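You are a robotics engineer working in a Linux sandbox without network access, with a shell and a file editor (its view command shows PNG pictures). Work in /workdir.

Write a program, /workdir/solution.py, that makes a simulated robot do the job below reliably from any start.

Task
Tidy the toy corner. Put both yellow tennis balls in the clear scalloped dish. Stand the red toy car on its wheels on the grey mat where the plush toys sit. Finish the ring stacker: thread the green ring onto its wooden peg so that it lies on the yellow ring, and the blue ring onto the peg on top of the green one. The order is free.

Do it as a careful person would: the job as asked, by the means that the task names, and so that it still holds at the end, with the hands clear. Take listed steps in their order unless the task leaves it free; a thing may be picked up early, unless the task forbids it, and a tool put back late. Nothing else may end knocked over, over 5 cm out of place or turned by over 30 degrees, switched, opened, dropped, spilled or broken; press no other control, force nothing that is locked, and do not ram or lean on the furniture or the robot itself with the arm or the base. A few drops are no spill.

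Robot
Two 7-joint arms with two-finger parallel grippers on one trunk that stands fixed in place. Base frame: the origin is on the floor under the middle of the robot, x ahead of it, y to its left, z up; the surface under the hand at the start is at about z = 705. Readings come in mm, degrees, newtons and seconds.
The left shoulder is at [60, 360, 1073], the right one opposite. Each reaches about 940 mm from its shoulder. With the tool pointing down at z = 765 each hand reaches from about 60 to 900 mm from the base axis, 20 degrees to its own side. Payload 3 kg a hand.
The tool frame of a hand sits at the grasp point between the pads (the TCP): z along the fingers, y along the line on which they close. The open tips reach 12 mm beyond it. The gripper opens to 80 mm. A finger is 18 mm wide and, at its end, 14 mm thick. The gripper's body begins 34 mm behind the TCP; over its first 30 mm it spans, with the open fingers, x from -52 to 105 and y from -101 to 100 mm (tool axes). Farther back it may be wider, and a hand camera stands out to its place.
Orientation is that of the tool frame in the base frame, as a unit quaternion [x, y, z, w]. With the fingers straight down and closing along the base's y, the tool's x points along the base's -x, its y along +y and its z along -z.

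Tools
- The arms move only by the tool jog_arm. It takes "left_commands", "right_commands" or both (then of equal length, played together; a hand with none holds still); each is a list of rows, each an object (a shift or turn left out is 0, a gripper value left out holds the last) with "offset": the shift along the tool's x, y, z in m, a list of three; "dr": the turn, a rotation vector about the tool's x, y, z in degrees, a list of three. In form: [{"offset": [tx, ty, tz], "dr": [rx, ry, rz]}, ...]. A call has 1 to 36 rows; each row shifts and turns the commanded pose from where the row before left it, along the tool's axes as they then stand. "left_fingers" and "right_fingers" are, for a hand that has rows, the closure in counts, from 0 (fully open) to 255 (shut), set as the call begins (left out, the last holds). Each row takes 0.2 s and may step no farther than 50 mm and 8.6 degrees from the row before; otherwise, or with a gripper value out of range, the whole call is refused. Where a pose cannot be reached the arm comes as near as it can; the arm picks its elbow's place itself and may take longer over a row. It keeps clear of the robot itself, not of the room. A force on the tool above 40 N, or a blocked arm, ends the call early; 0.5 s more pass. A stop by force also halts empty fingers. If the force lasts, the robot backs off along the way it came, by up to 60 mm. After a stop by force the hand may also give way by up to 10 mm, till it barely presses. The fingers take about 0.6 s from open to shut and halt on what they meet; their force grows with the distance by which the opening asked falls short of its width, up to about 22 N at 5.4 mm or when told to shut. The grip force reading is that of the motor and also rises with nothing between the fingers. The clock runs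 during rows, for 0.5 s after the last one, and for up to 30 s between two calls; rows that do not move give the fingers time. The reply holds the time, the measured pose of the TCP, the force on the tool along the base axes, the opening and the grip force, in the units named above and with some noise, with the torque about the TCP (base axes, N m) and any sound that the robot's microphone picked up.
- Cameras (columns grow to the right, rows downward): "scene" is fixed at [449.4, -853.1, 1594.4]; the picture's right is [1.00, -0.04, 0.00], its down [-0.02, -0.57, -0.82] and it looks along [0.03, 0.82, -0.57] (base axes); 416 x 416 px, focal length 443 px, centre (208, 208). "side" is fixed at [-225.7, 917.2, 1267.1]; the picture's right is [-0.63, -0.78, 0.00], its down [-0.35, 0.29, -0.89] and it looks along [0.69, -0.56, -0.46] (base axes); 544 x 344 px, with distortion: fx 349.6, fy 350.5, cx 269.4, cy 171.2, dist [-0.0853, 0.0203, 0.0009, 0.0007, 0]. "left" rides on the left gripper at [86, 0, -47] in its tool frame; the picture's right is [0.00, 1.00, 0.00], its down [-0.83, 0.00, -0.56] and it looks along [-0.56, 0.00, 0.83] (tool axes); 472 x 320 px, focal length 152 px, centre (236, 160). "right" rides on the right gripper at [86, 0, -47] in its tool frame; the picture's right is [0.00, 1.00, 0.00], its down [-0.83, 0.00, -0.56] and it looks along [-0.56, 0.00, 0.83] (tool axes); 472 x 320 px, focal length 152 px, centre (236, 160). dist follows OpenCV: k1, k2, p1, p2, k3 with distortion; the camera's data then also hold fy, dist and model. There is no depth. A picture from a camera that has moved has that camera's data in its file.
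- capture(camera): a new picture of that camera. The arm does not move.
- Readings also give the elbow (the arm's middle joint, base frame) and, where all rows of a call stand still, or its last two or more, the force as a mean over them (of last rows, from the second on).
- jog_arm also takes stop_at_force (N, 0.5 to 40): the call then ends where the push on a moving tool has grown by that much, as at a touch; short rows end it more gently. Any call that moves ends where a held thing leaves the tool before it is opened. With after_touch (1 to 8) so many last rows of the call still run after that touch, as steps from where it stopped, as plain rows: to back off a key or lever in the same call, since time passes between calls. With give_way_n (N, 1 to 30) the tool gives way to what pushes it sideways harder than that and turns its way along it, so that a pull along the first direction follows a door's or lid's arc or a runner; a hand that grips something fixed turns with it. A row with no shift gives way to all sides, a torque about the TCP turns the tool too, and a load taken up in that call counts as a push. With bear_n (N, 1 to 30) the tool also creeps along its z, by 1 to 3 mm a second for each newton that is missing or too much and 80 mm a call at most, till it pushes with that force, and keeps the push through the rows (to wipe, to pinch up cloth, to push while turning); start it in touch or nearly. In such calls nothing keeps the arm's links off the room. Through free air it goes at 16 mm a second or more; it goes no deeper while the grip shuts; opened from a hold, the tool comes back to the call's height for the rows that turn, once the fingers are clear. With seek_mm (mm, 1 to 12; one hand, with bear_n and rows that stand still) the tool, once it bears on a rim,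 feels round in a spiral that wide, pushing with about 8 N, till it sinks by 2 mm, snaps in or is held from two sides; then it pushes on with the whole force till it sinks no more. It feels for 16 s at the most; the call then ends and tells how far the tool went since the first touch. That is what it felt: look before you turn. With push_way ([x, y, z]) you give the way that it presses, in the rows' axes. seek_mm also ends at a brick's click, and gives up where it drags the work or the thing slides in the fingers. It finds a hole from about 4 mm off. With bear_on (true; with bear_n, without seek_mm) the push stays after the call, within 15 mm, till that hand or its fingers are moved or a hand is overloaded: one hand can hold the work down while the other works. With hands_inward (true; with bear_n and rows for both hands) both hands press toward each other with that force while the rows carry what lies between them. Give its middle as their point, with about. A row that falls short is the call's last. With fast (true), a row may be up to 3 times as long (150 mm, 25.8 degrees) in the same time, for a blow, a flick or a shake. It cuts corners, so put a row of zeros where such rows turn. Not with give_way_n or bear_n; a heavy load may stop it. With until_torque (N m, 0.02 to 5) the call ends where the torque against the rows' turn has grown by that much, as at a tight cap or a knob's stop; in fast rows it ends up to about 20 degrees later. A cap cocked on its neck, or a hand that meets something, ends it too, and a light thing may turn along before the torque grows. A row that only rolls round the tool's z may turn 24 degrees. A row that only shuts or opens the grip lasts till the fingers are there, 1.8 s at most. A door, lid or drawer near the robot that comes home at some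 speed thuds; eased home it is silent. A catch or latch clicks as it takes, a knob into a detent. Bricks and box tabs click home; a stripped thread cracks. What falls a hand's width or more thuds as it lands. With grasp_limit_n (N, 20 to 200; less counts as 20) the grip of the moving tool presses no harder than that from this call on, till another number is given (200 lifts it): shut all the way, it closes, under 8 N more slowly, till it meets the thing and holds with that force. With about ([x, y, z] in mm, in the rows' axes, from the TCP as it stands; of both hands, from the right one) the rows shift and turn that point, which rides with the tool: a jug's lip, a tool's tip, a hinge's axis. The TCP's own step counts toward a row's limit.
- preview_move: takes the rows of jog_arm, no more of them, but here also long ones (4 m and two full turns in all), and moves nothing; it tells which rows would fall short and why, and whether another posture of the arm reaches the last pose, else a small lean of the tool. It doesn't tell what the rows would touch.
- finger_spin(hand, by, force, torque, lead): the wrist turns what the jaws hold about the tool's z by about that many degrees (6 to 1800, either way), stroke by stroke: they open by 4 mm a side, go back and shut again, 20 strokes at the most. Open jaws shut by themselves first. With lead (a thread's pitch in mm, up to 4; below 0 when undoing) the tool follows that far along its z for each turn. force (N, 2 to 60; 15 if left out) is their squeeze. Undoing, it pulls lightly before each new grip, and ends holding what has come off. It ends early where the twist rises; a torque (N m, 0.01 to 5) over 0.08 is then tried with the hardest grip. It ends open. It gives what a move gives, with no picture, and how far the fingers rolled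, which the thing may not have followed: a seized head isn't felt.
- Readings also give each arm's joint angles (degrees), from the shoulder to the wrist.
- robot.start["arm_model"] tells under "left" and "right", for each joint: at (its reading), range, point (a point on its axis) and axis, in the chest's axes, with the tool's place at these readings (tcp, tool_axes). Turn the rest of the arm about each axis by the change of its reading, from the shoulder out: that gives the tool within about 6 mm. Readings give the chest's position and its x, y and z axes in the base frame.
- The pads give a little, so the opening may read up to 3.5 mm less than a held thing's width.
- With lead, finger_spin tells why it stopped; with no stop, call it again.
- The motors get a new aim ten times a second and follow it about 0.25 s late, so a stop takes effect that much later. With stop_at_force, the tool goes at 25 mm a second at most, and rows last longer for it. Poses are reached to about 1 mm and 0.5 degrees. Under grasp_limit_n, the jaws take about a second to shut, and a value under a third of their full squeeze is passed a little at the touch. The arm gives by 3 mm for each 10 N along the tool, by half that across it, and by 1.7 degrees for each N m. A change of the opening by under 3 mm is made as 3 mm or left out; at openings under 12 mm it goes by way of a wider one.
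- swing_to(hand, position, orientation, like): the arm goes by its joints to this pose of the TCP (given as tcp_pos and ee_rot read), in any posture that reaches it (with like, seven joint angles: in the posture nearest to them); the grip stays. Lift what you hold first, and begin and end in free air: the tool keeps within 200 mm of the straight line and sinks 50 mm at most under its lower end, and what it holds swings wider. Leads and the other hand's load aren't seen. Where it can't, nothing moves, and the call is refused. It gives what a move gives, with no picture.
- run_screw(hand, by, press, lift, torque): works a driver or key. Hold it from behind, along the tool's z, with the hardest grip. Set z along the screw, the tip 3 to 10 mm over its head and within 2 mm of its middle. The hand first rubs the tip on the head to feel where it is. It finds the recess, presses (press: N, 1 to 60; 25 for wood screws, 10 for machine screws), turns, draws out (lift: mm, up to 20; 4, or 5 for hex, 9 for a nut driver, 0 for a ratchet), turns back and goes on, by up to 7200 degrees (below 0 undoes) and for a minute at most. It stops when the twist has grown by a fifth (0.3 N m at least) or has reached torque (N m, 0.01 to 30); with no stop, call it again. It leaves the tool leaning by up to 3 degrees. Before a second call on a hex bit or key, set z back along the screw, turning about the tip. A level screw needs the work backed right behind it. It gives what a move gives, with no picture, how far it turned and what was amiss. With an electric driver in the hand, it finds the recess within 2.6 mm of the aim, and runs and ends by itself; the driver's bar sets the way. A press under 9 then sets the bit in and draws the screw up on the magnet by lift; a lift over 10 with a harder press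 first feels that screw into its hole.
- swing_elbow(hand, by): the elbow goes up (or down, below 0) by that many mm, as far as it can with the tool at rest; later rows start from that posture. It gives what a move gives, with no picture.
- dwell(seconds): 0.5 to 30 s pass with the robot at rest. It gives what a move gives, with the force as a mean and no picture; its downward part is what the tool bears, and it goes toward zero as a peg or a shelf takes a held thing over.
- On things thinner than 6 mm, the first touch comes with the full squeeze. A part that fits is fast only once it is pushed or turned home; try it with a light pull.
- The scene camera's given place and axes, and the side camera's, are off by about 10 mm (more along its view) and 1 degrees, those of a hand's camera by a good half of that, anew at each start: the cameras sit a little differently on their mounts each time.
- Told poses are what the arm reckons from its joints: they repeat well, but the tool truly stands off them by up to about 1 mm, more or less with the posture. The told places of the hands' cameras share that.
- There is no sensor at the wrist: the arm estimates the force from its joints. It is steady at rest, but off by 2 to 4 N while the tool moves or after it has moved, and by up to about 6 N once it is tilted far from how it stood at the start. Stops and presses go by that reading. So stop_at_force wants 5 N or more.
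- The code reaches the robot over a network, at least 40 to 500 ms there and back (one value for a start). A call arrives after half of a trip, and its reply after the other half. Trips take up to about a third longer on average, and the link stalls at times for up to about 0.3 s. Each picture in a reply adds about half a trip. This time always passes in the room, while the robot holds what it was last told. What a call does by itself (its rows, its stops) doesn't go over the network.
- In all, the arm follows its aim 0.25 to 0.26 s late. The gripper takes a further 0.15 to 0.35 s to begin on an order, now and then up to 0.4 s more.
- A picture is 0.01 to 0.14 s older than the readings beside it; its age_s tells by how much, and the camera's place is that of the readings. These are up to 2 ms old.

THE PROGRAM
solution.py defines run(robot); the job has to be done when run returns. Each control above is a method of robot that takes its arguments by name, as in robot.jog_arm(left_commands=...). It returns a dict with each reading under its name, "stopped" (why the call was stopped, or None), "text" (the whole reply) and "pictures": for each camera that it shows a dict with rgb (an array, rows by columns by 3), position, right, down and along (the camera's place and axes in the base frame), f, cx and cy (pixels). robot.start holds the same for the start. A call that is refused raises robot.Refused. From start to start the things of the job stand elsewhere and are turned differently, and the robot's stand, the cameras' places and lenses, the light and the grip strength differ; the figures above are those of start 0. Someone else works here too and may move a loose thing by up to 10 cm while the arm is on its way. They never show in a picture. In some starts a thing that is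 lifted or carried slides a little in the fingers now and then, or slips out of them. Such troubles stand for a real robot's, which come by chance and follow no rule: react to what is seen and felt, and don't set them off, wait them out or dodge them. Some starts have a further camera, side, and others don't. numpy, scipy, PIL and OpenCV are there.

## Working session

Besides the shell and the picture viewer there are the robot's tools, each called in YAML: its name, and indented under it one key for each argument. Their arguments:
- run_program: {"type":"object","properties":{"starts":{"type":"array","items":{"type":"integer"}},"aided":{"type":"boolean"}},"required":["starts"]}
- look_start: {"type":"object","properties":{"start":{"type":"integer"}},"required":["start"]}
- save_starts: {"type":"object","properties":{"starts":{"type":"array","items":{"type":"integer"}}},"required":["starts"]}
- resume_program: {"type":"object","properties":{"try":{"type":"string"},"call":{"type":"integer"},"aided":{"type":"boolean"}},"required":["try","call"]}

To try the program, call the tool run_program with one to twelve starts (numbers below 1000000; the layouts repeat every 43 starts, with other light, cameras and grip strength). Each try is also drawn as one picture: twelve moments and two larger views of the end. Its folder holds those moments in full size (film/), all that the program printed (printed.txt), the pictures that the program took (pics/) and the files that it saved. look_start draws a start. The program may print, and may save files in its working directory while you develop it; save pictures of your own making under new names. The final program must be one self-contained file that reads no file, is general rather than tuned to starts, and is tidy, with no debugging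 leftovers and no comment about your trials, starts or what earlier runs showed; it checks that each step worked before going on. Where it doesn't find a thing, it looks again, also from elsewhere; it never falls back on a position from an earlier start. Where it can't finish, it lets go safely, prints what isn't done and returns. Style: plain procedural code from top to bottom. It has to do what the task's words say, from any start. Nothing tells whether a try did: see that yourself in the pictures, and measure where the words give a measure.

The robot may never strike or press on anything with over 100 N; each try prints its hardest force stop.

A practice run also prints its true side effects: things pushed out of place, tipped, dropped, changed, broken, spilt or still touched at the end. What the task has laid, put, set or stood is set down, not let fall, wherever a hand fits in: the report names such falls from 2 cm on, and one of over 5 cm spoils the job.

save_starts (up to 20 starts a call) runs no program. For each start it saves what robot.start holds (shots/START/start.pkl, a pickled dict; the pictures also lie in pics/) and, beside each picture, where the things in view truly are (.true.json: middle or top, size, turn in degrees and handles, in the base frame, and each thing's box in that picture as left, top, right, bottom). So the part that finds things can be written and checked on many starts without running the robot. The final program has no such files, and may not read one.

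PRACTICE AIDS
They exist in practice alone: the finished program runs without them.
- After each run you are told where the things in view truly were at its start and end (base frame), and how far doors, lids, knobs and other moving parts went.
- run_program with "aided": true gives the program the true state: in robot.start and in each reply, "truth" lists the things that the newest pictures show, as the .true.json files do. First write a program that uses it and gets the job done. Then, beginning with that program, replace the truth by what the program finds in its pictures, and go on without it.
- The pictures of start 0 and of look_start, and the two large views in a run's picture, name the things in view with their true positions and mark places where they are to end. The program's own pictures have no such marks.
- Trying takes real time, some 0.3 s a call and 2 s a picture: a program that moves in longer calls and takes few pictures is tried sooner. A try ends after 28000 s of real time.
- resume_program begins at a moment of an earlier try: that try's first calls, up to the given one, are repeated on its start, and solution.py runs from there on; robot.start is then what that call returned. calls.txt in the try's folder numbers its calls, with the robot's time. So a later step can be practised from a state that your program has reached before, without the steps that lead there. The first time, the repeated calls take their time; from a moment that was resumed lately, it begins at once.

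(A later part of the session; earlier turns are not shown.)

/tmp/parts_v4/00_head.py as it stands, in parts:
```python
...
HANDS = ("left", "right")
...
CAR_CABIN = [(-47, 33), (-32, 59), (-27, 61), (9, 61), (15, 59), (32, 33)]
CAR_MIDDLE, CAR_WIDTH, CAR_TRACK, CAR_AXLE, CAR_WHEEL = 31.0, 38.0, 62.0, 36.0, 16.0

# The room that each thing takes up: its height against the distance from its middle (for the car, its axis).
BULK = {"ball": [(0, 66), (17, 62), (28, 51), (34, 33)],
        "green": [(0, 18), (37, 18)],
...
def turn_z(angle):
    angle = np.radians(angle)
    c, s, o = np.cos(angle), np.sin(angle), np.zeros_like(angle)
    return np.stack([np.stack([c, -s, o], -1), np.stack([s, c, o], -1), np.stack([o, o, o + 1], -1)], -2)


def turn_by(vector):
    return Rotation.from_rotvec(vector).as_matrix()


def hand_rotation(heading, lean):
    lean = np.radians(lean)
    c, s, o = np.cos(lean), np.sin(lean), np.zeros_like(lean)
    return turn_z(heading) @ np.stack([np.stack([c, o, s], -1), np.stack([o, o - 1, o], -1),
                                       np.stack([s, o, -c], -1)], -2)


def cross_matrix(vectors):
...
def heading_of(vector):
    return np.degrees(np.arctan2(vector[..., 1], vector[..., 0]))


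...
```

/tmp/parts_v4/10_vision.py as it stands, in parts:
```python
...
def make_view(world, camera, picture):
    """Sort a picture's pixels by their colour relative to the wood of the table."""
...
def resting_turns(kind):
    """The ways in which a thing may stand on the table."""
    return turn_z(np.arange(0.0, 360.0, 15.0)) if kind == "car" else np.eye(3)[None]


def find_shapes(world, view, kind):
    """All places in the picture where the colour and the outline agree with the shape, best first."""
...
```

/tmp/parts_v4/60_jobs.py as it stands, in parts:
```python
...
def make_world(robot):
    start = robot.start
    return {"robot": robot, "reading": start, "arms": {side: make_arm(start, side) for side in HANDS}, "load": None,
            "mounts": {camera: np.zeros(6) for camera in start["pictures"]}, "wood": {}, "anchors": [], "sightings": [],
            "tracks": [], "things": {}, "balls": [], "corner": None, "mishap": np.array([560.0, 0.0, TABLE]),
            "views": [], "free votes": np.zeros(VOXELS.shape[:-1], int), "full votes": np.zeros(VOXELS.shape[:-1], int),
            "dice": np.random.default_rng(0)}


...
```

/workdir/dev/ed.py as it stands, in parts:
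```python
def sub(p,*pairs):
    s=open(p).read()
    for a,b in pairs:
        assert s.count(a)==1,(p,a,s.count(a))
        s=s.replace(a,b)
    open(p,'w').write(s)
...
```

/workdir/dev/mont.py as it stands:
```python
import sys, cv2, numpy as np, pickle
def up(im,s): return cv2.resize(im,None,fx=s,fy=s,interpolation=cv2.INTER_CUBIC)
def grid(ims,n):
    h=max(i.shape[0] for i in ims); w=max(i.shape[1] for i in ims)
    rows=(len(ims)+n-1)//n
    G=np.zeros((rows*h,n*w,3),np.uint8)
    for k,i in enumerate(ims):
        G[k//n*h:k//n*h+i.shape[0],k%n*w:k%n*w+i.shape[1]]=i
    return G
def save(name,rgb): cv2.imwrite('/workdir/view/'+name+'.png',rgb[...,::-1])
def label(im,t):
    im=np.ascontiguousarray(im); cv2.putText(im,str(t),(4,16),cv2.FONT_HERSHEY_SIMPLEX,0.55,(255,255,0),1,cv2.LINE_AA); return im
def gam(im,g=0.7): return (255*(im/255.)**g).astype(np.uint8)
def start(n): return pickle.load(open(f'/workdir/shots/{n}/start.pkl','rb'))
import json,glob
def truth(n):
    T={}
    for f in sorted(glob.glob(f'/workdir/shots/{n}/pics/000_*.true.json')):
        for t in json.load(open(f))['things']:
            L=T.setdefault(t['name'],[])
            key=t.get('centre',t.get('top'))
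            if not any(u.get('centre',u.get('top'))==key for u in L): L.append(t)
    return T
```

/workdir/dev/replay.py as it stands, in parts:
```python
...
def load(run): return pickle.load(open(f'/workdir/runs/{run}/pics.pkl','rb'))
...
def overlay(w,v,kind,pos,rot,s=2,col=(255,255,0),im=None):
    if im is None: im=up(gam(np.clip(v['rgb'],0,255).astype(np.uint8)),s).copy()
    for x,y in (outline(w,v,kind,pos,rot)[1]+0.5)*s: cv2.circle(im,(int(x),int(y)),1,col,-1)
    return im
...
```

```bash
cd /workdir; python3 - <<'E'
import sys; sys.path.insert(0,'dev')
from mont import *
d='runs/031_start100/pics/'
ims=[label(gam(up(cv2.imread(d+n+'.png')[...,::-1],1.4)),n) for n in ('033_right','037_right','048_right','053_right','055_right','059_right')]
save('a',grid(ims,2))
E
cat runs/031_start100/printed.txt; cat dev/parts/10_vision.py
```

```text
Not done: the red car is not on the mat
# ---------------------------------------------------------------- pictures

def camera_pose(world, view):
    """The told pose of the camera, corrected by the mounting error estimated so far."""
    error = world["mounts"][view["camera"]]
    return view["told_pos"] + view["told_rot"] @ error[:3], view["told_rot"] @ turn_by(error[3:])


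def project(world, view, points):
    origin, rot = camera_pose(world, view)
    local = (points - origin) @ rot
    return local[..., :2] / np.maximum(local[..., 2:], 5.0) * view["f"] + view["centre"]


def back_project(world, view, pixels, height):
    origin, rot = camera_pose(world, view)
    rays = np.concatenate([(pixels - view["centre"]) / view["f"], np.ones_like(pixels[..., :1])], -1) @ rot.T
    return origin + rays * (origin[2] - height) / np.maximum(-rays[..., 2:], 1e-3)


def sample(image, pixels, outside=0.0):
    flat = pixels.reshape(-1, 2)
    values = ndimage.map_coordinates(image.astype(np.float32, copy=False), [flat[:, 1], flat[:, 0]],
                                     order=1, cval=outside)
    return values.reshape(pixels.shape[:-1])


def on_table(world, points, margin=0.0):
    """Whether the points lie over the table or the mat; before the mat is found, roughly in reach."""
    x, y = points[..., 0], points[..., 1]
    if world["corner"] is None:
        return (x > 300) & (x < 1050) & (np.abs(y) < 700)
    x, y = x - world["corner"][0], y - world["corner"][1]
    left = np.where(x > 0, TABLE_LEFT + 60, TABLE_LEFT)
    return (x > TABLE_FRONT + margin) & (x < BACK_WALL - margin) & (y < left - margin) & (points[..., 1] > -1100)


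def paint(mask, pixels):
    cv2.fillConvexPoly(mask, cv2.convexHull(np.clip(pixels, -4000, 4000).round().astype(np.int32)), 1)


def hand_mask(world, view, side):
    """The pixels that the camera's own fingers and palm cover."""
    pos, rot = hand_pose(world, side)
    half = world["reading"][side + "_width"] / 2
    mask = np.zeros(view["rgb"].shape[:2], np.uint8)
    parts = [grid((-24, 24), (-105, 105), (-31, -70)).reshape(-1, 3)]
    for sign in (-1, 1):
        tip = grid((-11, 11), (sign * (half - 1.5), sign * (half + 17)), (14, -9)).reshape(-1, 3)
        root = grid((-13, 13), (sign * (half - 1.5), sign * (half + 30)), (-25, -40)).reshape(-1, 3)
        parts.append(np.vstack([tip, root]))
    for part in parts:
        paint(mask, project(world, view, pos + part @ rot.T))
    return mask > 0


def make_view(world, camera, picture):
    """Sort a picture's pixels by their colour relative to the wood of the table."""
    rgb = np.asarray(picture["rgb"], np.float32)
    f, centre = float(picture["f"]), np.array([picture["cx"], picture["cy"]]) - 0.5
    if picture.get("dist") is not None:
        lens = np.array([[f, 0, centre[0]], [0, picture.get("fy", f), centre[1]], [0, 0, 1]])
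        pinhole = np.array([[f, 0, centre[0]], [0, f, centre[1]], [0, 0, 1]])
        rgb = cv2.undistort(rgb, lens, np.array(picture["dist"], float), None, pinhole)
    axes = np.column_stack([picture["right"], picture["down"], picture["along"]])
    view = {"camera": camera, "rgb": rgb, "f": f, "centre": centre,
            "told_pos": np.array(picture["position"], float), "told_rot": Rotation.from_matrix(axes).as_matrix()}
    view["hidden"] = hand_mask(world, view, camera) if camera in HANDS else np.zeros(rgb.shape[:2], bool)
    view["pixels"] = grid(np.arange(rgb.shape[0]), np.arange(rgb.shape[1]))[..., ::-1]
    log = np.log(cv2.GaussianBlur(rgb, (0, 0), 0.7) + 4)
    red, blue = log[..., 0] - log[..., 1], log[..., 2] - log[..., 1]
    wood = on_table(world, back_project(world, view, view["pixels"], TABLE)) & ~view["hidden"]
    wood &= (red > -0.08) & (red < 0.32) & (blue > -0.8) & (blue < -0.24)
    if camera not in world["wood"] or wood.sum() > world["wood"][camera][0]:
        tint = (np.median(red[wood]), np.median(blue[wood])) if wood.sum() > 500 else (0.12, -0.46)
        world["wood"][camera] = (wood.sum(), *tint)
    _, wood_red, wood_blue = world["wood"][camera]
    red, blue = red - wood_red, blue - wood_blue
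    r, g, b = np.moveaxis(rgb / np.exp([wood_red, 0, wood_blue]).astype(np.float32), -1, 0)
    scarlet = (red > 0.5) & (blue > -0.5)
    view.update(red=red, blue=blue, light=log[..., 1])
    view["masks"] = {"ball": (blue < -0.6) & (red < -0.06) & (red > -0.42),
                     "green": (red < -0.4) & (blue < 0.08) & (blue > -0.95),
                     "blue": (red < -0.3) & (blue > 0.55),
                     "car": scarlet,
                     "stacker": scarlet | ((blue < -0.42) & (red > -0.06))}
    view["yellow"] = (blue < -0.42) & (red > -0.06) & (red < 0.7)
    view["strength"] = {"ball": g - b, "green": g - r, "blue": b - r, "car": r - g, "stacker": r - b}
    return view


# ---------------------------------------------------------------- finding things

def rest_height(world, kind, points):
    """The height of a thing's middle where it lies on the table or in the dish."""
    height = np.full(np.shape(points)[:-1], TABLE + MIDDLE_HEIGHT[kind])
    dish = world["things"].get("dish")
    if dish is not None and kind not in ("dish", "stacker"):
        height = height + DISH_FLOOR * (apart(points, dish["pos"]) < DISH_RIM - 15)
    return height


def match_scores(world, view, kind, places, rot):
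    """For each place: the share of the shape's picture that has its colour, less the share around it."""
    points = np.vstack(SHAPES[kind][0])
    points = points[::max(1, len(points) // 110) | 1] @ rot.T
    pixels = project(world, view, places[:, None] + points)
    rim = np.take_along_axis(pixels, (pixels @ circle(20).T).argmax(1)[..., None], 1)
    rim = np.concatenate([rim, (rim + np.roll(rim, 1, 1)) / 2], 1)
    middle = (rim.max(1, keepdims=True) + rim.min(1, keepdims=True)) / 2
    shares = []
    for scales in ((0.55, 0.7, 0.85), (1.2, 1.35)):
        probes = np.concatenate([middle + scale * (rim - middle) for scale in scales], 1)
        seen = 1 - sample(view["hidden"], probes, 1.0)
        coloured = sample(view["masks"][kind], probes) * seen
        shares.append(coloured.sum(1) / np.maximum(seen.sum(1), 0.55 * seen.shape[1]))
    return shares[0] - 0.7 * shares[1]


def outline(world, view, kind, pos, rot):
    """Points of the shape's outline as the camera should see it, with their pixels and outward normals."""
    coloured, plain = SHAPES[kind]
    hulls = []
    for part in coloured + plain:
        points = pos + part @ rot.T
        pixels = project(world, view, points)
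        order = cv2.convexHull(pixels.astype(np.float32), returnPoints=False)[:, 0]
        points, pixels = points[order], pixels[order]
        edges = np.roll(pixels, -1, 0) - pixels
        lengths = np.linalg.norm(edges, axis=1) + 1e-9
        normals = np.column_stack([edges[:, 1], -edges[:, 0]]) / lengths[:, None]
        normals *= np.sign(np.sum(normals * (pixels - pixels.mean(0))))
        hulls.append((points, pixels, lengths, normals))
    found = []
    for index, (points, pixels, lengths, normals) in enumerate(hulls[:len(coloured)]):
        ends = np.cumsum(lengths)
        along = np.linspace(0, ends[-1], int(np.clip(ends[-1] / 1.5, 30, 120)), endpoint=False)
        edge = np.searchsorted(ends, along, side="right")
        share = (1 - (ends[edge] - along) / lengths[edge])[:, None]
        after = (edge + 1) % len(points)
        spots = pixels[edge] + share * (pixels[after] - pixels[edge])
        free = np.ones(len(spots), bool)
        for other, (_, corners, _, sides) in enumerate(hulls):
            if other != index:
                free &= ((spots + 1.5 * normals[edge]) @ sides.T - np.sum(corners * sides, 1)).max(1) > 0.5
        found.append(np.hstack([points[edge] + share * (points[after] - points[edge]), spots, normals[edge]])[free])
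    found = np.vstack(found)
    return found[:, :3], found[:, 3:5], found[:, 5:]


def edge_offsets(view, kind, pixels, normals, reach):
    """How far along each normal the colour's edge lies, whether there is one, and whether it can be seen."""
    steps = np.arange(-reach - 1.5, reach + 1.6, 0.5)
    profile = sample(view["strength"][kind], pixels[:, None] + steps[:, None] * normals[:, None])
    fall = -ndimage.gaussian_filter1d(profile, 1.4, axis=1, order=1, mode="nearest")
    peak = (fall * np.exp(-0.5 * (steps / (1.5 * reach)) ** 2))[:, 3:-3].argmax(1) + 3
    before, at, after = (fall[np.arange(len(fall)), peak + k] for k in (-1, 0, 1))
    offsets = steps[peak] + 0.5 * np.clip((before - after) / np.minimum(2 * (before - 2 * at + after), -1e-6), -1, 1)
    inner, outer = (pixels + (offsets + k)[:, None] * normals for k in (-2.0, 3.0))
    seen = np.maximum(*(sample(view["hidden"], pixels + k * normals, 1.0) for k in (-2, 3))) < 0.5
    mask = view["masks"][kind]
    return offsets, seen & (at > 0.5) & (sample(mask, inner) > 0.5) & (sample(mask, outer) < 0.5), seen


def fit_outline(world, view, kind, pos, rot, slack=(60.0, 60.0, 5.0), axes=()):
    """Shift the shape, and turn it about the given axes, till its outline lies on the picture's edges."""
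    origin, camera = camera_pose(world, view)
    first, turned, blur = pos, np.zeros(len(axes)), 0.0
    prior = np.diag(1 / np.square([*slack, *[0.35] * len(axes), 0.25]))
    for reach in (7.0, 5.0, 4.0, 3.0, 2.0, 2.0):
        points, pixels, normals = outline(world, view, kind, pos, rot)
        if len(points) < 12:
            return None
        offsets, good, seen = edge_offsets(view, kind, pixels, normals, reach)
        if good.sum() < 12:
            return None
        local = (points - origin) @ camera
        slope = np.column_stack([normals, -np.sum(normals * local[:, :2], 1) / local[:, 2]])
        slope = view["f"] / local[:, 2:] * slope @ camera.T
        jacobian = np.column_stack([slope, *[np.sum(slope * np.cross(axis, points - pos), 1) for axis in axes],
                                    np.ones(len(points))])
        miss, step = offsets - blur, np.zeros(len(prior))
        for _ in range(4):
            weights = good / (1 + ((miss - jacobian @ step) / (0.3 * reach)) ** 2) * 40 / max(good.sum(), 40)
            normal = jacobian.T @ (weights[:, None] * jacobian) + prior
            step = np.linalg.solve(normal, jacobian.T @ (weights * miss) - prior @ np.r_[pos - first, turned, blur])
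        pos, turned, blur = pos + step[:3], turned + step[3:-1], blur + step[-1]
        for axis, angle in zip(axes, step[3:-1]):
            rot = turn_by(angle * axis) @ rot
    distance = np.linalg.norm(pos - origin)
    close = good & (np.abs(miss - jacobian @ step) < 0.7 + 0.8 * view["f"] / distance)
    normal[:3, :3] += np.eye(3) / 60.0 ** 2 - prior[:3, :3]
    return {"pos": pos, "rot": rot, "spread": np.linalg.inv(normal)[:3, :3], "distance": distance,
            "quality": close.sum() / max(seen.sum(), 0.55 * len(seen))}


def silhouette(world, view, parts, pos, rot):
    mask = np.zeros(view["hidden"].shape, np.uint8)
    for part in parts:
        paint(mask, project(world, view, pos + part @ rot.T))
    return mask > 0


def is_car(world, view, fit):
    """Other red toys reach out beyond the car's outline, or are red where its wheels would be."""
    body = silhouette(world, view, SHAPES["car"][0], fit["pos"], fit["rot"])
    blobs = ndimage.label(view["masks"]["car"] & ~view["hidden"])[0]
    red = np.isin(blobs, np.setdiff1d(blobs[body], 0))
    if not (red & body).any() or (red & ~ndimage.binary_dilation(body, iterations=2)).sum() > 0.12 * body.sum():
        return False
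    near = np.sign((camera_pose(world, view)[0] - fit["pos"]) @ fit["rot"][:, 1])
    hubs = np.array([(x + 9 * c, near * CAR_TRACK / 2, CAR_WHEEL + 9 * s - CAR_MIDDLE)
                     for x in (-CAR_AXLE, CAR_AXLE) for c, s in circle(8)])
    pixels = project(world, view, fit["pos"] + hubs @ fit["rot"].T)
    wheels = sample(view["strength"]["car"], pixels)
    return np.percentile(wheels, 40) < 0.35 * np.median(view["strength"]["car"][red & body])


def resting_turns(kind):
    """The ways in which a thing may stand on the table."""
    return turn_z(np.arange(0.0, 360.0, 15.0)) if kind == "car" else np.eye(3)[None]


def find_shapes(world, view, kind):
    """All places in the picture where the colour and the outline agree with the shape, best first."""
    mask = view["yellow"] if kind == "stacker" else view["masks"][kind]
    mask = ndimage.binary_opening(mask & ~view["hidden"])
    height = TABLE + MIDDLE_HEIGHT[kind]
    places = back_project(world, view, view["pixels"][mask], height + 18 * (kind == "stacker"))
    cell = 12.0 if kind == "car" else 8.0
    places = np.unique(np.round(places[on_table(world, places, -30)] / cell), axis=0) * cell
    places = places[np.argsort(apart(places, view["told_pos"]))[:1200]]
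    known = [thing for thing in world["tracks"]
             if thing["kind"] == kind and thing["checked"] and not is_held(world, thing)]
    places = np.vstack([places, *[thing["pos"] for thing in known]])
    places[:, 2] = rest_height(world, kind, places)
    if kind in RING_SEAT and "stacker" in world["things"]:
        seats = grid((-4, 0, 4), (-4, 0, 4), [RING_SEAT[kind]]).reshape(-1, 3)
        places = np.vstack([places, seats + world["things"]["stacker"]["pos"] * (1, 1, 0)])
    if not len(places):
        return []
    turns = np.array([*resting_turns(kind), *[thing["rot"] for thing in known if kind == "car"]])
    scores = np.array([match_scores(world, view, kind, places, rot) for rot in turns])
    fits = []
    for _ in range(8):
        best = scores.max(0).argmax()
        if scores[:, best].max() < 0.4:
            break
        around = np.linalg.norm(places - places[best], axis=1) < 45
        tries = []
        for turn in np.argsort(-scores[:, around].max(1))[:6]:
            place = places[around][scores[turn, around].argmax()]
            fit = fit_outline(world, view, kind, place, turns[turn], axes=[UP] if kind == "car" else [])
            if fit is not None:
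                fit["match"] = match_scores(world, view, kind, fit["pos"][None], fit["rot"])[0]
                fit["rest"] = place[2] if place[2] > height + 20 else float(rest_height(world, kind, fit["pos"]))
                tries.append(fit)
        fit = max(tries, key=lambda fit: fit["quality"] + fit["match"], default=None)
        fresh = fit is not None and all(np.linalg.norm(fit["pos"] - other["pos"]) > 40 for other in fits)
        if fresh and (kind != "car" or is_car(world, view, fit)):
            fits.append(fit)
        scores[:, around] = 0
    return sorted(fits, key=lambda fit: -fit["quality"] - fit["match"])


def plane_fit(world, view, pos, error, quality):
    """A find whose height was taken as given, so that it tells nothing of the distance."""
    ray = pos - camera_pose(world, view)[0]
    return {"pos": pos, "rot": np.eye(3), "spread": error ** 2 * np.eye(3) + 0.1 * np.outer(ray, ray),
            "rest": pos[2], "distance": np.linalg.norm(ray), "quality": float(quality), "match": 1.0}


def find_dish(world, view):
    """The glass shows as fine bright lines: look for a ring of them, then fit a circle to its rim."""
    bright = np.log(cv2.GaussianBlur(view["rgb"] @ np.float32([0.2, 0.35, 0.45]), (0, 0), 0.6) + 4)
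    lines = np.minimum(cv2.morphologyEx(bright, cv2.MORPH_TOPHAT, np.ones((5, 5), np.uint8)), 0.16)
    plain = (np.abs(view["red"]) < 0.25) & (view["blue"] > -0.25) & (view["blue"] < 0.6) & ~view["hidden"]
    plain = ndimage.binary_erosion(plain, iterations=3)
    height, cell = TABLE + DISH_HEIGHT, 3.0
    plane = grid(np.arange(150, 1250, cell), np.arange(-900, 1000, cell), [height])[:, :, 0]
    pixels = project(world, view, plane)
    seen = (sample(plain, pixels) * on_table(world, plane, -60)).astype(np.float32)
    flat = sample(lines, pixels) * seen
    radius = np.linalg.norm(grid(np.arange(-47, 48), np.arange(-47, 48)), axis=-1) * cell
    means = []
    for low, high in ((DISH_RIM - 22, DISH_RIM + 4), (DISH_RIM + 8, DISH_RIM + 30)):
        kernel = ((radius > low) & (radius < high)).astype(np.float32)
        means.append(cv2.filter2D(flat, -1, kernel) / np.maximum(cv2.filter2D(seen, -1, kernel), 0.5 * kernel.sum()))
    score = (means[0] - means[1]) * on_table(world, plane, 60)
    pos = plane[np.unravel_index(score.argmax(), score.shape)]
    rays = np.column_stack([circle(120), np.zeros(120)])
    radii = np.arange(DISH_RIM - 16, DISH_RIM + 16.1, 1.0)
    for _ in range(4):
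        pixels = project(world, view, pos + rays[:, None] * radii[:, None])
        profile = ndimage.uniform_filter(sample(lines, pixels), (3, 2), mode=("wrap", "nearest"))
        beyond = sample(lines, project(world, view, pos + rays[:, None] * (radii[:, None] + 9)))
        profile -= ndimage.uniform_filter(beyond, (3, 5), mode=("wrap", "nearest"))
        seen = sample(plain, pixels).mean(1) > 0.8
        good = seen & (profile.max(1) > 0.03)
        if good.sum() < 30:
            return []
        miss, step = radii[profile.argmax(1)] - DISH_RIM, np.zeros(2)
        for _ in range(5):
            weights = good / (1 + ((miss - rays[:, :2] @ step) / 3) ** 2)
            step = np.linalg.solve(rays[:, :2].T @ (weights[:, None] * rays[:, :2]), rays[:, :2].T @ (weights * miss))
        pos = pos + np.r_[step, 0]
    close = good & (np.abs(miss - rays[:, :2] @ step) < 5)
    return [plane_fit(world, view, pos, 3.0, close.sum() / max(seen.sum(), 75))]


def find_mat(world, view):
    """The free corner of the mat, where two edges between wood and something darker and greyer meet."""
    cell, span = 4.0, 80
    plane = grid(np.arange(350, 1300, cell), np.arange(-500, 1200, cell), [TABLE])[:, :, 0]
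    pixels = project(world, view, plane)
    red, blue, light = (cv2.blur(sample(view[key], pixels), (3, 3)) for key in ("red", "blue", "light"))
    seen = cv2.blur(sample(view["hidden"], pixels, 1.0), (3, 3)) < 0.01
    wood = seen & (np.abs(red) < 0.15) & (np.abs(blue) < 0.2)
    runs = []
    for axis in (0, 1):
        redder, bluer, lighter = (np.roll(layer, -3, axis) - np.roll(layer, 3, axis) for layer in (red, blue, light))
        edge = np.roll(wood, 3, axis) & np.roll(seen, -3, axis) & (np.abs(redder) < 0.12)
        edge &= (bluer > 0.05) & (bluer < 0.3) & (lighter < -0.25) & (lighter > -1.0)
        runs.append(ndimage.uniform_filter1d(edge.astype(np.float32), span, 1 - axis,
                                             mode="constant", origin=-span // 2))
    score = cv2.GaussianBlur(np.sqrt(np.maximum(runs[0] * runs[1], 0)), (0, 0), 1.5)
    return [plane_fit(world, view, plane[np.unravel_index(score.argmax(), score.shape)], 7.0, score.max())]
```

View /workdir/view/a.png

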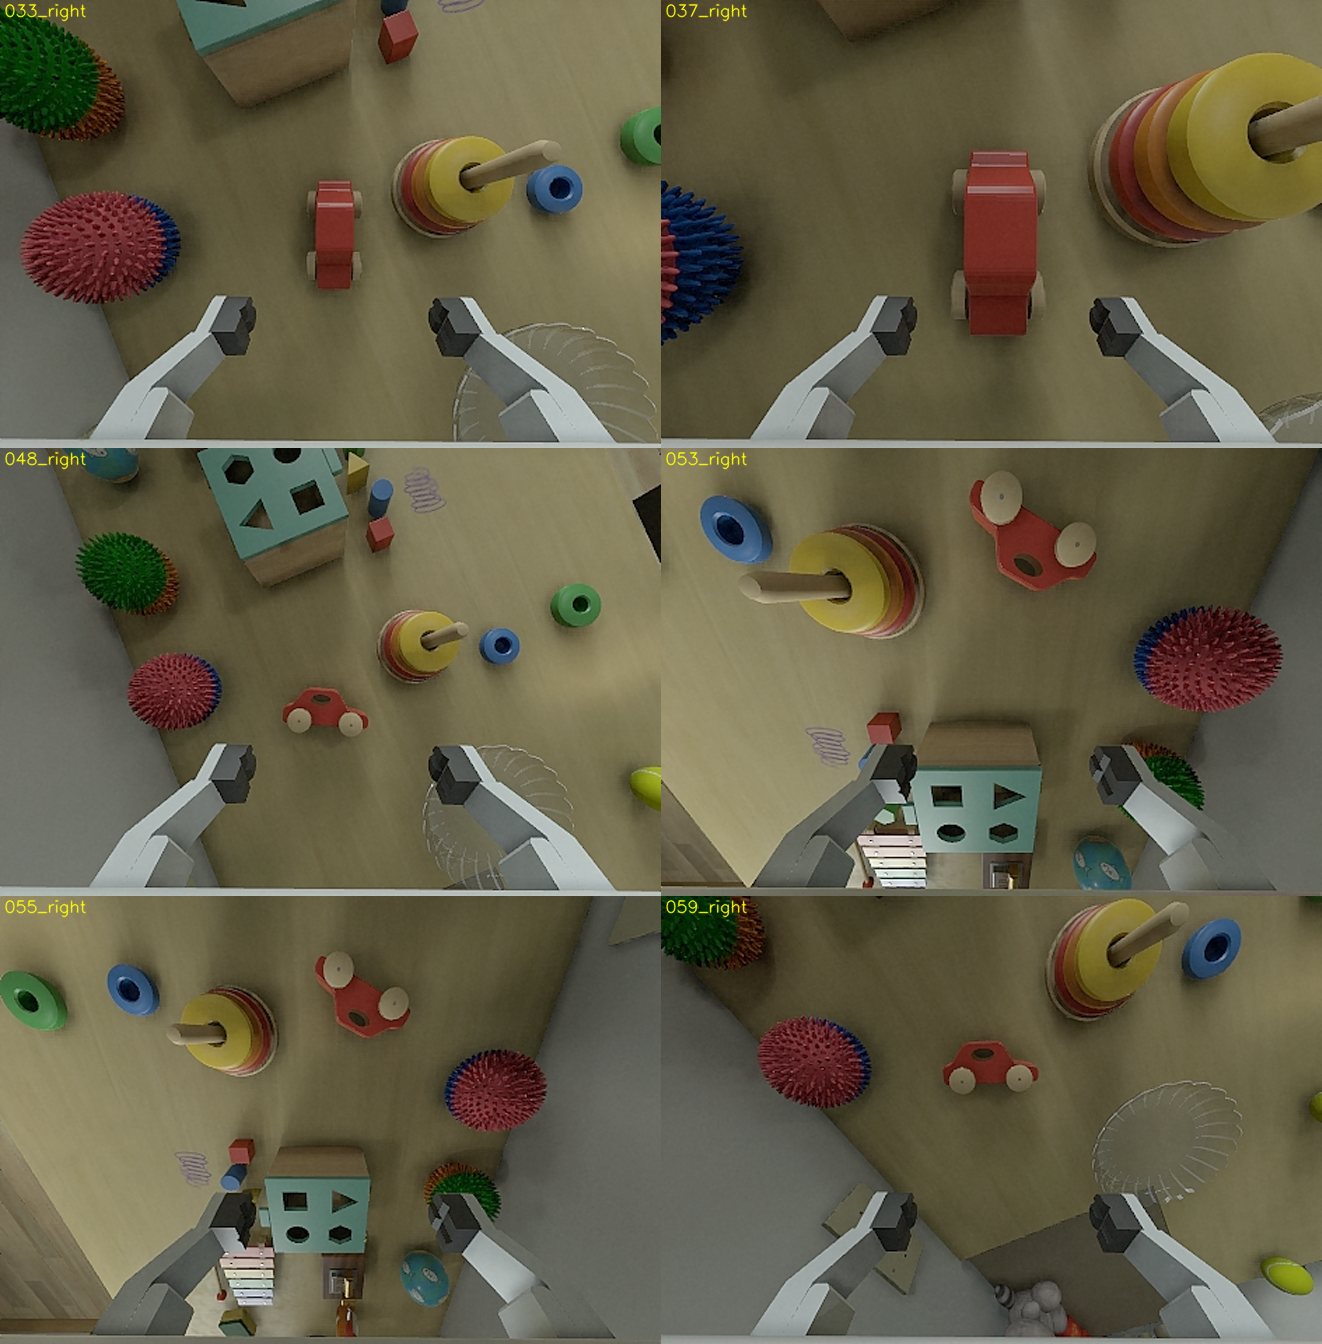

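```bash
cd /workdir; cat dev/parts/20_track.py
```

```text
# ---------------------------------------------------------------- keeping track of things

def hand_pose(world, side):
    reading = world["reading"]
    return np.array(reading[side + "_tcp_pos"], float), Rotation.from_quat(reading[side + "_ee_rot"]).as_matrix()


def is_held(world, thing):
    return world["load"] is not None and world["load"]["thing"] is thing


def calibrate(world):
    """Adjust the cameras' mounts and the places of things together, so that all sightings agree."""
    cameras, anchors, sightings = list(world["mounts"]), world["anchors"], world["sightings"]
    camera = np.array([cameras.index(sighting["camera"]) for sighting in sightings])
    anchor, told_pos, told_rot, seen, weight = (np.array([sighting[key] for sighting in sightings])
                                                for key in ("anchor", "told_pos", "told_rot", "local", "weight"))
    doubt = [(4, 4, 7, 0.011, 0.011, 0.011) if name in HANDS else (12, 12, 20, 0.02, 0.02, 0.02) for name in cameras]
    split, rows = 6 * len(cameras), np.arange(len(sightings))[:, None]
    prior = 1 / np.square(np.r_[np.ravel(doubt), np.tile((500, 500, 0.7), len(anchors))])
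    wanted = np.r_[np.zeros(split), np.ravel([(*spot["pos"][:2], spot["rest"]) for spot in anchors])]
    state = np.r_[np.ravel(list(world["mounts"].values())), np.ravel([spot["pos"] for spot in anchors])]
    for _ in range(10):
        mounts, places = state[:split].reshape(-1, 6), state[split:].reshape(-1, 3)
        twist = turn_by(mounts[camera, 3:])
        told = np.einsum("ni,nij->nj", places[anchor] - told_pos, told_rot) - mounts[camera, :3]
        local = np.einsum("ni,nij->nj", told, twist)
        miss = np.einsum("nij,nj->ni", weight, local - seen)
        slopes = [-twist.swapaxes(1, 2), cross_matrix(local), (told_rot @ twist).swapaxes(1, 2)]
        slopes = weight @ np.concatenate(slopes, 2)
        columns = np.hstack([6 * camera[:, None] + np.arange(6), split + 3 * anchor[:, None] + np.arange(3)])
        jacobian = np.zeros((len(sightings), len(state), 3))
        jacobian[rows, columns] = slopes.swapaxes(1, 2)
        jacobian = jacobian.swapaxes(1, 2).reshape(-1, len(state))
        trust = np.repeat(1 / (1 + np.sum(miss ** 2, 1) / 6), 3)
        normal = jacobian.T @ (trust[:, None] * jacobian) + np.diag(prior)
        state = state - np.linalg.solve(normal, jacobian.T @ (trust * miss.ravel()) + prior * (state - wanted))
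    world["mounts"] = dict(zip(cameras, state[:split].reshape(-1, 6)))
    for spot, place in zip(anchors, state[split:].reshape(-1, 3)):
        spot["pos"] = place
    for sighting, error in zip(sightings, np.linalg.norm(miss, axis=1)):
        sighting["error"] = error


def anchor_anew(world, track, pos, rest):
    """Begin a new series of sightings for a thing that is new or has moved."""
    world["anchors"].append({"pos": np.array(pos, float), "rest": rest, "track": track})
    track.update(anchor=len(world["anchors"]) - 1, pos=np.array(pos, float), nearest=np.inf)


def looks_gone(world, view, track):
    """Whether the picture shows the thing's last place clearly, and without the thing."""
    pixels = project(world, view, track["pos"] + 20 * np.column_stack([circle(8), np.zeros(8)]))
    if sample(view["hidden"], pixels, 1.0).max() > 0:
        return False
    kind = track["kind"]
    return kind not in SHAPES or match_scores(world, view, kind, track["pos"][None], track["rot"])[0] < 0.3


def note_fits(world, view, kind, fits):
    """Give each find to the known thing that it belongs to, or else make it a new one."""
    tracks = [track for track in world["tracks"] if track["kind"] == kind and not is_held(world, track)]
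    origin, camera = camera_pose(world, view)
    noted = []
    for fit in sorted(fits, key=lambda fit: min((apart(fit["pos"], t["pos"]) for t in tracks), default=0)):
        track = min(tracks, key=lambda track: apart(fit["pos"], track["pos"]), default=None)
        gap = np.inf if track is None else apart(fit["pos"], track["pos"])
        same = gap < 15 + 0.05 * (fit["distance"] + (0 if track is None else min(track["nearest"], 1500)))
        if same or (gap < 170 and fit["distance"] < 600 and looks_gone(world, view, track)):
            tracks = [other for other in tracks if other is not track]
        else:
            track = {"kind": kind, "belief": 0.0, "rot": fit["rot"], "shifts": 0}
            world["tracks"].append(track)
        if not same or fit["rest"] != world["anchors"][track["anchor"]]["rest"]:
            anchor_anew(world, track, fit["pos"], fit["rest"])
        local = (fit["pos"] - origin) @ camera
        spread = camera.T @ fit["spread"] @ camera + 0.015 ** 2 * np.outer(local, local)
        spread += (0.4 + 0.3 * fit["distance"] / view["f"]) ** 2 * np.eye(3)
        sighting = {key: view[key] for key in ("camera", "told_pos", "told_rot")}
        sighting.update(anchor=track["anchor"], local=local, weight=np.linalg.cholesky(np.linalg.inv(spread)).T)
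        world["sightings"].append(sighting)
        track["belief"] += max(fit["quality"] - LEAST_QUALITY[kind] + 0.05, 0.0) * min(1.0, 400 / fit["distance"]) ** 2
        noted.append((track, fit, sighting))
    for track in tracks:
        distance = np.linalg.norm(track["pos"] - origin)
        if distance < 450 and kind != "mat" and looks_gone(world, view, track):
            track["belief"] *= 0.5
    return noted


def rank_tracks(world):
    """The most believed track of each kind is the thing itself; of balls there are two."""
    ranked = sorted(world["tracks"], key=lambda track: (not is_held(world, track), -track["belief"]))
    world["things"] = {track["kind"]: track for track in ranked[::-1]}
    world["balls"] = [track for track in ranked if track["kind"] == "ball"][:2]
    world["corner"] = world["things"]["mat"]["pos"] if "mat" in world["things"] else None


def study(world, view):
    """Find all things in a view, and bring the calibration and their places up to date."""
    if view["camera"] in HANDS:
        world["views"].append(view)
    for kind, least in LEAST_QUALITY.items():
        finder = {"mat": find_mat, "dish": find_dish}.get(kind)
        fits = finder(world, view) if finder else find_shapes(world, view, kind)
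        known = [thing["pos"] for thing in real_things(world) if thing["kind"] == kind and thing["checked"]]
        fits = [fit for fit in fits
                if fit["quality"] >= least - 0.15 * any(apart(fit["pos"], pos) < 12 for pos in known)
                and fit["match"] > 0.4 and abs(fit["pos"][2] - fit["rest"]) < 6 + 0.02 * fit["distance"]]
        noted = note_fits(world, view, kind, fits)
        if not noted:
            continue
        calibrate(world)
        for track, fit, sighting in noted:
            origin, camera = camera_pose(world, view)
            ray = camera @ sighting["local"]
            place = origin + ray * (fit["rest"] - origin[2]) / ray[2]
            if sighting["error"] > 5 and fit["distance"] < 500 and kind != "mat":
                anchor_anew(world, track, place, fit["rest"])
                sighting["anchor"] = track["anchor"]
            if fit["distance"] < max(300, track["nearest"]):
                track["rot"] = fit["rot"] @ turn_z(180.0 * (fit["rot"][:, 0] @ track["rot"][:, 0] < 0))
            track["checked"] = track.get("checked") or (view["camera"] in HANDS and fit["distance"] < 480)
            track.update(view=view, nearest=min(track["nearest"], fit["distance"]),
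                         close=place if fit["distance"] < 280 and kind != "mat" else None)
        for track in world["tracks"]:
            if not is_held(world, track):
                fresh = track["view"] is view and track["close"] is not None
                track["pos"] = track["close"] if fresh else world["anchors"][track["anchor"]]["pos"]
        rank_tracks(world)
    rank_tracks(world)


def real_things(world):
    return [thing for kind, thing in world["things"].items() if kind not in ("mat", "ball")] + world["balls"]
```

```bash
cd /workdir; cp -r dev/parts /tmp/parts_v5; cat dev/lib.py dev/ed.py; cat dev/replay.py; cat runs/031_start100/pics/048_right.json; cat dev/t_curtain.py; nproc
```

```text
import glob
src=''.join(open(f).read() for f in sorted(glob.glob('/workdir/dev/parts/*.py')))
exec(compile(src,'solution','exec'))
def sub(p,*pairs):
    s=open(p).read()
    for a,b in pairs:
        assert s.count(a)==1,(p,a,s.count(a))
        s=s.replace(a,b)
    open(p,'w').write(s)
def cut(p,a,b,new):
    s=open(p).read(); i=s.index(a); j=s.index(b,i) if b else len(s); open(p,'w').write(s[:i]+new+s[j:])
from lib import *
import pickle,sys,mont
from mont import save,up,gam,label
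np.set_printoptions(suppress=True,linewidth=170,precision=1)
NM={'ball':'tennis ball','green':'green stacking ring','blue':'blue stacking ring','car':'toy car','stacker':'ring stacker','dish':'clear scalloped dish'}
def load(run): return pickle.load(open(f'/workdir/runs/{run}/pics.pkl','rb'))
def world_of(P,i):
    c,p,r,T,m,corner,l=P[i]
    w=dict(mounts=P[-1][4],corner=corner,wood={},things={},reading=r,load=l,tracks=[],anchors=[],sightings=[],views=[],balls=[])
    for j in range(min(i,8)):
        if P[j][0]==c: w['reading']=P[j][2]; make_view(w,c,P[j][1])
    w['reading']=r
    return w,make_view(w,c,p),T,l
def overlay(w,v,kind,pos,rot,s=2,col=(255,255,0),im=None):
    if im is None: im=up(gam(np.clip(v['rgb'],0,255).astype(np.uint8)),s).copy()
    for x,y in (outline(w,v,kind,pos,rot)[1]+0.5)*s: cv2.circle(im,(int(x),int(y)),1,col,-1)
    return im
def true_pose(T,kind,near):
    u=min((u for u in T if u['name']==NM[kind]),key=lambda u:np.linalg.norm(np.array(u['centre'])-near),default=None)
    if u is None: return None
    p=np.array(u['centre'],float)
    if kind=='stacker': p[2]=TABLE+43
    return p,turn_z(u['yaw'] if kind=='car' else 0.)
{"position": [783.3, -407.5, 1066.4], "right": [-0.9212, 0.389, -0.0052], "down": [0.389, 0.9211, -0.0166], "along": [-0.0018, -0.0173, -0.9998], "f": 152.2, "cx": 236.0, "cy": 160.0, "age_s": 0.045}from t_plan import *
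for n in map(int,sys.argv[1:]):
    w=true_world(n); choose_rest_postures(w); c=w['corner']; th=w['balls'][0]; w['balls'][1]['pos']=w['things']['dish']['pos']*(1,1,0)+(30,0,742)
    w['things']['car']['pos']=c+(140,150,31)
    print(n,c)
    for y in (345,358,366,375,384):
        row=[]
        for x in (-130,-90,-70,-54,-10,40,90):
            th['pos']=c+(x,y,33); th.pop('aim',None)
            p=plan_pick(w,th,0.01); row.append('----' if p is None else '%s%3.0f/L%.0f'%(p['use'][0],p['cost'],np.degrees(np.arccos(-p['option']['rot'][2,2]))))
        print(y,*row,flush=True)
2
```

```bash
cd /workdir/dev; python3 - <<'E'
from ed import *
sub('parts/00_head.py',('''CAR_MIDDLE, CAR_WIDTH, CAR_TRACK, CAR_AXLE, CAR_WHEEL = 31.0, 38.0, 62.0, 36.0, 16.0
''','''CAR_MIDDLE, CAR_WIDTH, CAR_TRACK, CAR_AXLE, CAR_WHEEL = 31.0, 38.0, 62.0, 36.0, 16.0
# How a fallen car may be rolled about its length: upright, on the wheels of one side, also on its cabin, on its roof.
CAR_ROLLS = (0, 90, -90, 112, -112, 180)
'''),('''def turn_by(vector):
    return Rotation.from_rotvec(vector).as_matrix()
''','''def turn_by(vector):
    return Rotation.from_rotvec(vector).as_matrix()


def turn_x(angle):
    return turn_by(np.radians(angle)[..., None] * (1, 0, 0))


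def roll_of(rot):
    return np.degrees(np.arctan2(rot[2, 1], rot[2, 2]))
'''))
sub('parts/10_vision.py',('''def resting_turns(kind):
    """The ways in which a thing may stand on the table."""
    return turn_z(np.arange(0.0, 360.0, 15.0)) if kind == "car" else np.eye(3)[None]
''','''def resting_turns(world, kind):
    """The ways in which a thing may rest on the table."""
    if kind != "car":
        return [np.eye(3)]
    return [turn_z(heading) @ turn_x(roll) for heading in np.arange(0.0, 360.0, 15.0) for roll in world["rolls"]]
'''),('[*resting_turns(kind), ','[*resting_turns(world, kind), '),
('np.argsort(-scores[:, around].max(1))[:6]','np.argsort(-scores[:, around].max(1))[:6 * len(world["rolls"])]'))
sub('parts/60_jobs.py',('''"dice": np.random.default_rng(0)}''','''"rolls": CAR_ROLLS[:1], "dice": np.random.default_rng(0)}'''))
E
cat > t_lying.py <<'E'
from lib import *
import json,sys,time,glob
from mont import save,up,gam,label
import mont
from replay import overlay
np.set_printoptions(suppress=True,linewidth=170,precision=1)
d='/workdir/runs/031_start100/pics/'
w=dict(mounts={c:np.zeros(6) for c in ('left','right','scene','side')},corner=np.array([662.,-15,705]),wood={},things={},load=None,tracks=[],anchors=[],sightings=[],views=[],balls=[],rolls=CAR_ROLLS)
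ims=[]
for n in sys.argv[1:]:
    cam=n.split('_')[1]; p=json.load(open(d+n+'.json')); p['rgb']=cv2.imread(d+n+'.png')[...,::-1]
    if cam in HANDS:
        C=np.column_stack([p['right'],p['down'],p['along']]); M=np.array([[0,1,0],[-.83,0,-.56],[-.56,0,.83]]).T
        R=Rotation.from_matrix(C@M.T)
        w['reading']={cam+'_tcp_pos':np.array(p['position'])-R.apply([86,0,-47]),cam+'_ee_rot':R.as_quat(),cam+'_width':80.}
    v=make_view(w,cam,p); t=time.time(); F=find_shapes(w,v,'car'); im=up(gam(p['rgb']),1.4).copy()
    print(n,'%.1fs'%(time.time()-t),[(f['pos'].round().tolist(),round(heading_of(f['rot'][:,0])),round(roll_of(f['rot'])),'q%.2f m%.2f'%(f['quality'],f['match'])) for f in F])
    for f in F[:1]: overlay(w,v,'car',f['pos'],f['rot'],1.4,im=im)
    ims.append(label(im,n))
save('a',mont.grid(ims[:6],2))
E
python3 t_lying.py 033_right 037_right 048_right 053_right 055_right 059_right 060_scene 062_right 065_right 070_right 073_right
```

```text
033_right 2.5s [([784.0, -396.0, 740.0], 67, 0, 'q0.92 m0.86'), ([601.0, -605.0, 734.0], -136, 180, 'q0.27 m0.86')]
037_right 1.1s [([784.0, -396.0, 736.0], 67, 0, 'q0.82 m0.85')]
048_right 2.2s [([812.0, -361.0, 734.0], 153, -112, 'q0.83 m0.41')]
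053_right 2.5s [([839.0, -370.0, 734.0], -25, 112, 'q0.56 m0.52')]
055_right 2.3s [([823.0, -365.0, 735.0], 152, -90, 'q0.85 m0.29')]
059_right 2.3s [([810.0, -363.0, 736.0], 152, -90, 'q0.87 m0.47'), ([646.0, -419.0, 735.0], -139, -112, 'q0.31 m0.17')]
060_scene 1.9s [([817.0, -365.0, 737.0], 152, -90, 'q0.84 m0.48')]
062_right 2.4s [([810.0, -363.0, 735.0], 151, -90, 'q0.94 m0.54'), ([658.0, -386.0, 733.0], 98, 112, 'q0.40 m0.25')]
065_right 1.9s [([991.0, 356.0, 737.0], -121, -90, 'q0.44 m0.75'), ([663.0, -399.0, 734.0], -64, 180, 'q0.62 m0.36'), ([793.0, -350.0, 736.0], 134, 112, 'q0.23 m0.57')]
070_right 0.7s [([811.0, -373.0, 736.0], -49, 0, 'q0.25 m0.68'), ([669.0, -610.0, 736.0], 175, -90, 'q0.21 m0.66')]
073_right 0.5s [([628.0, -613.0, 736.0], 89, 180, 'q0.34 m0.69'), ([680.0, -371.0, 736.0], 165, 112, 'q0.14 m0.22')]
```

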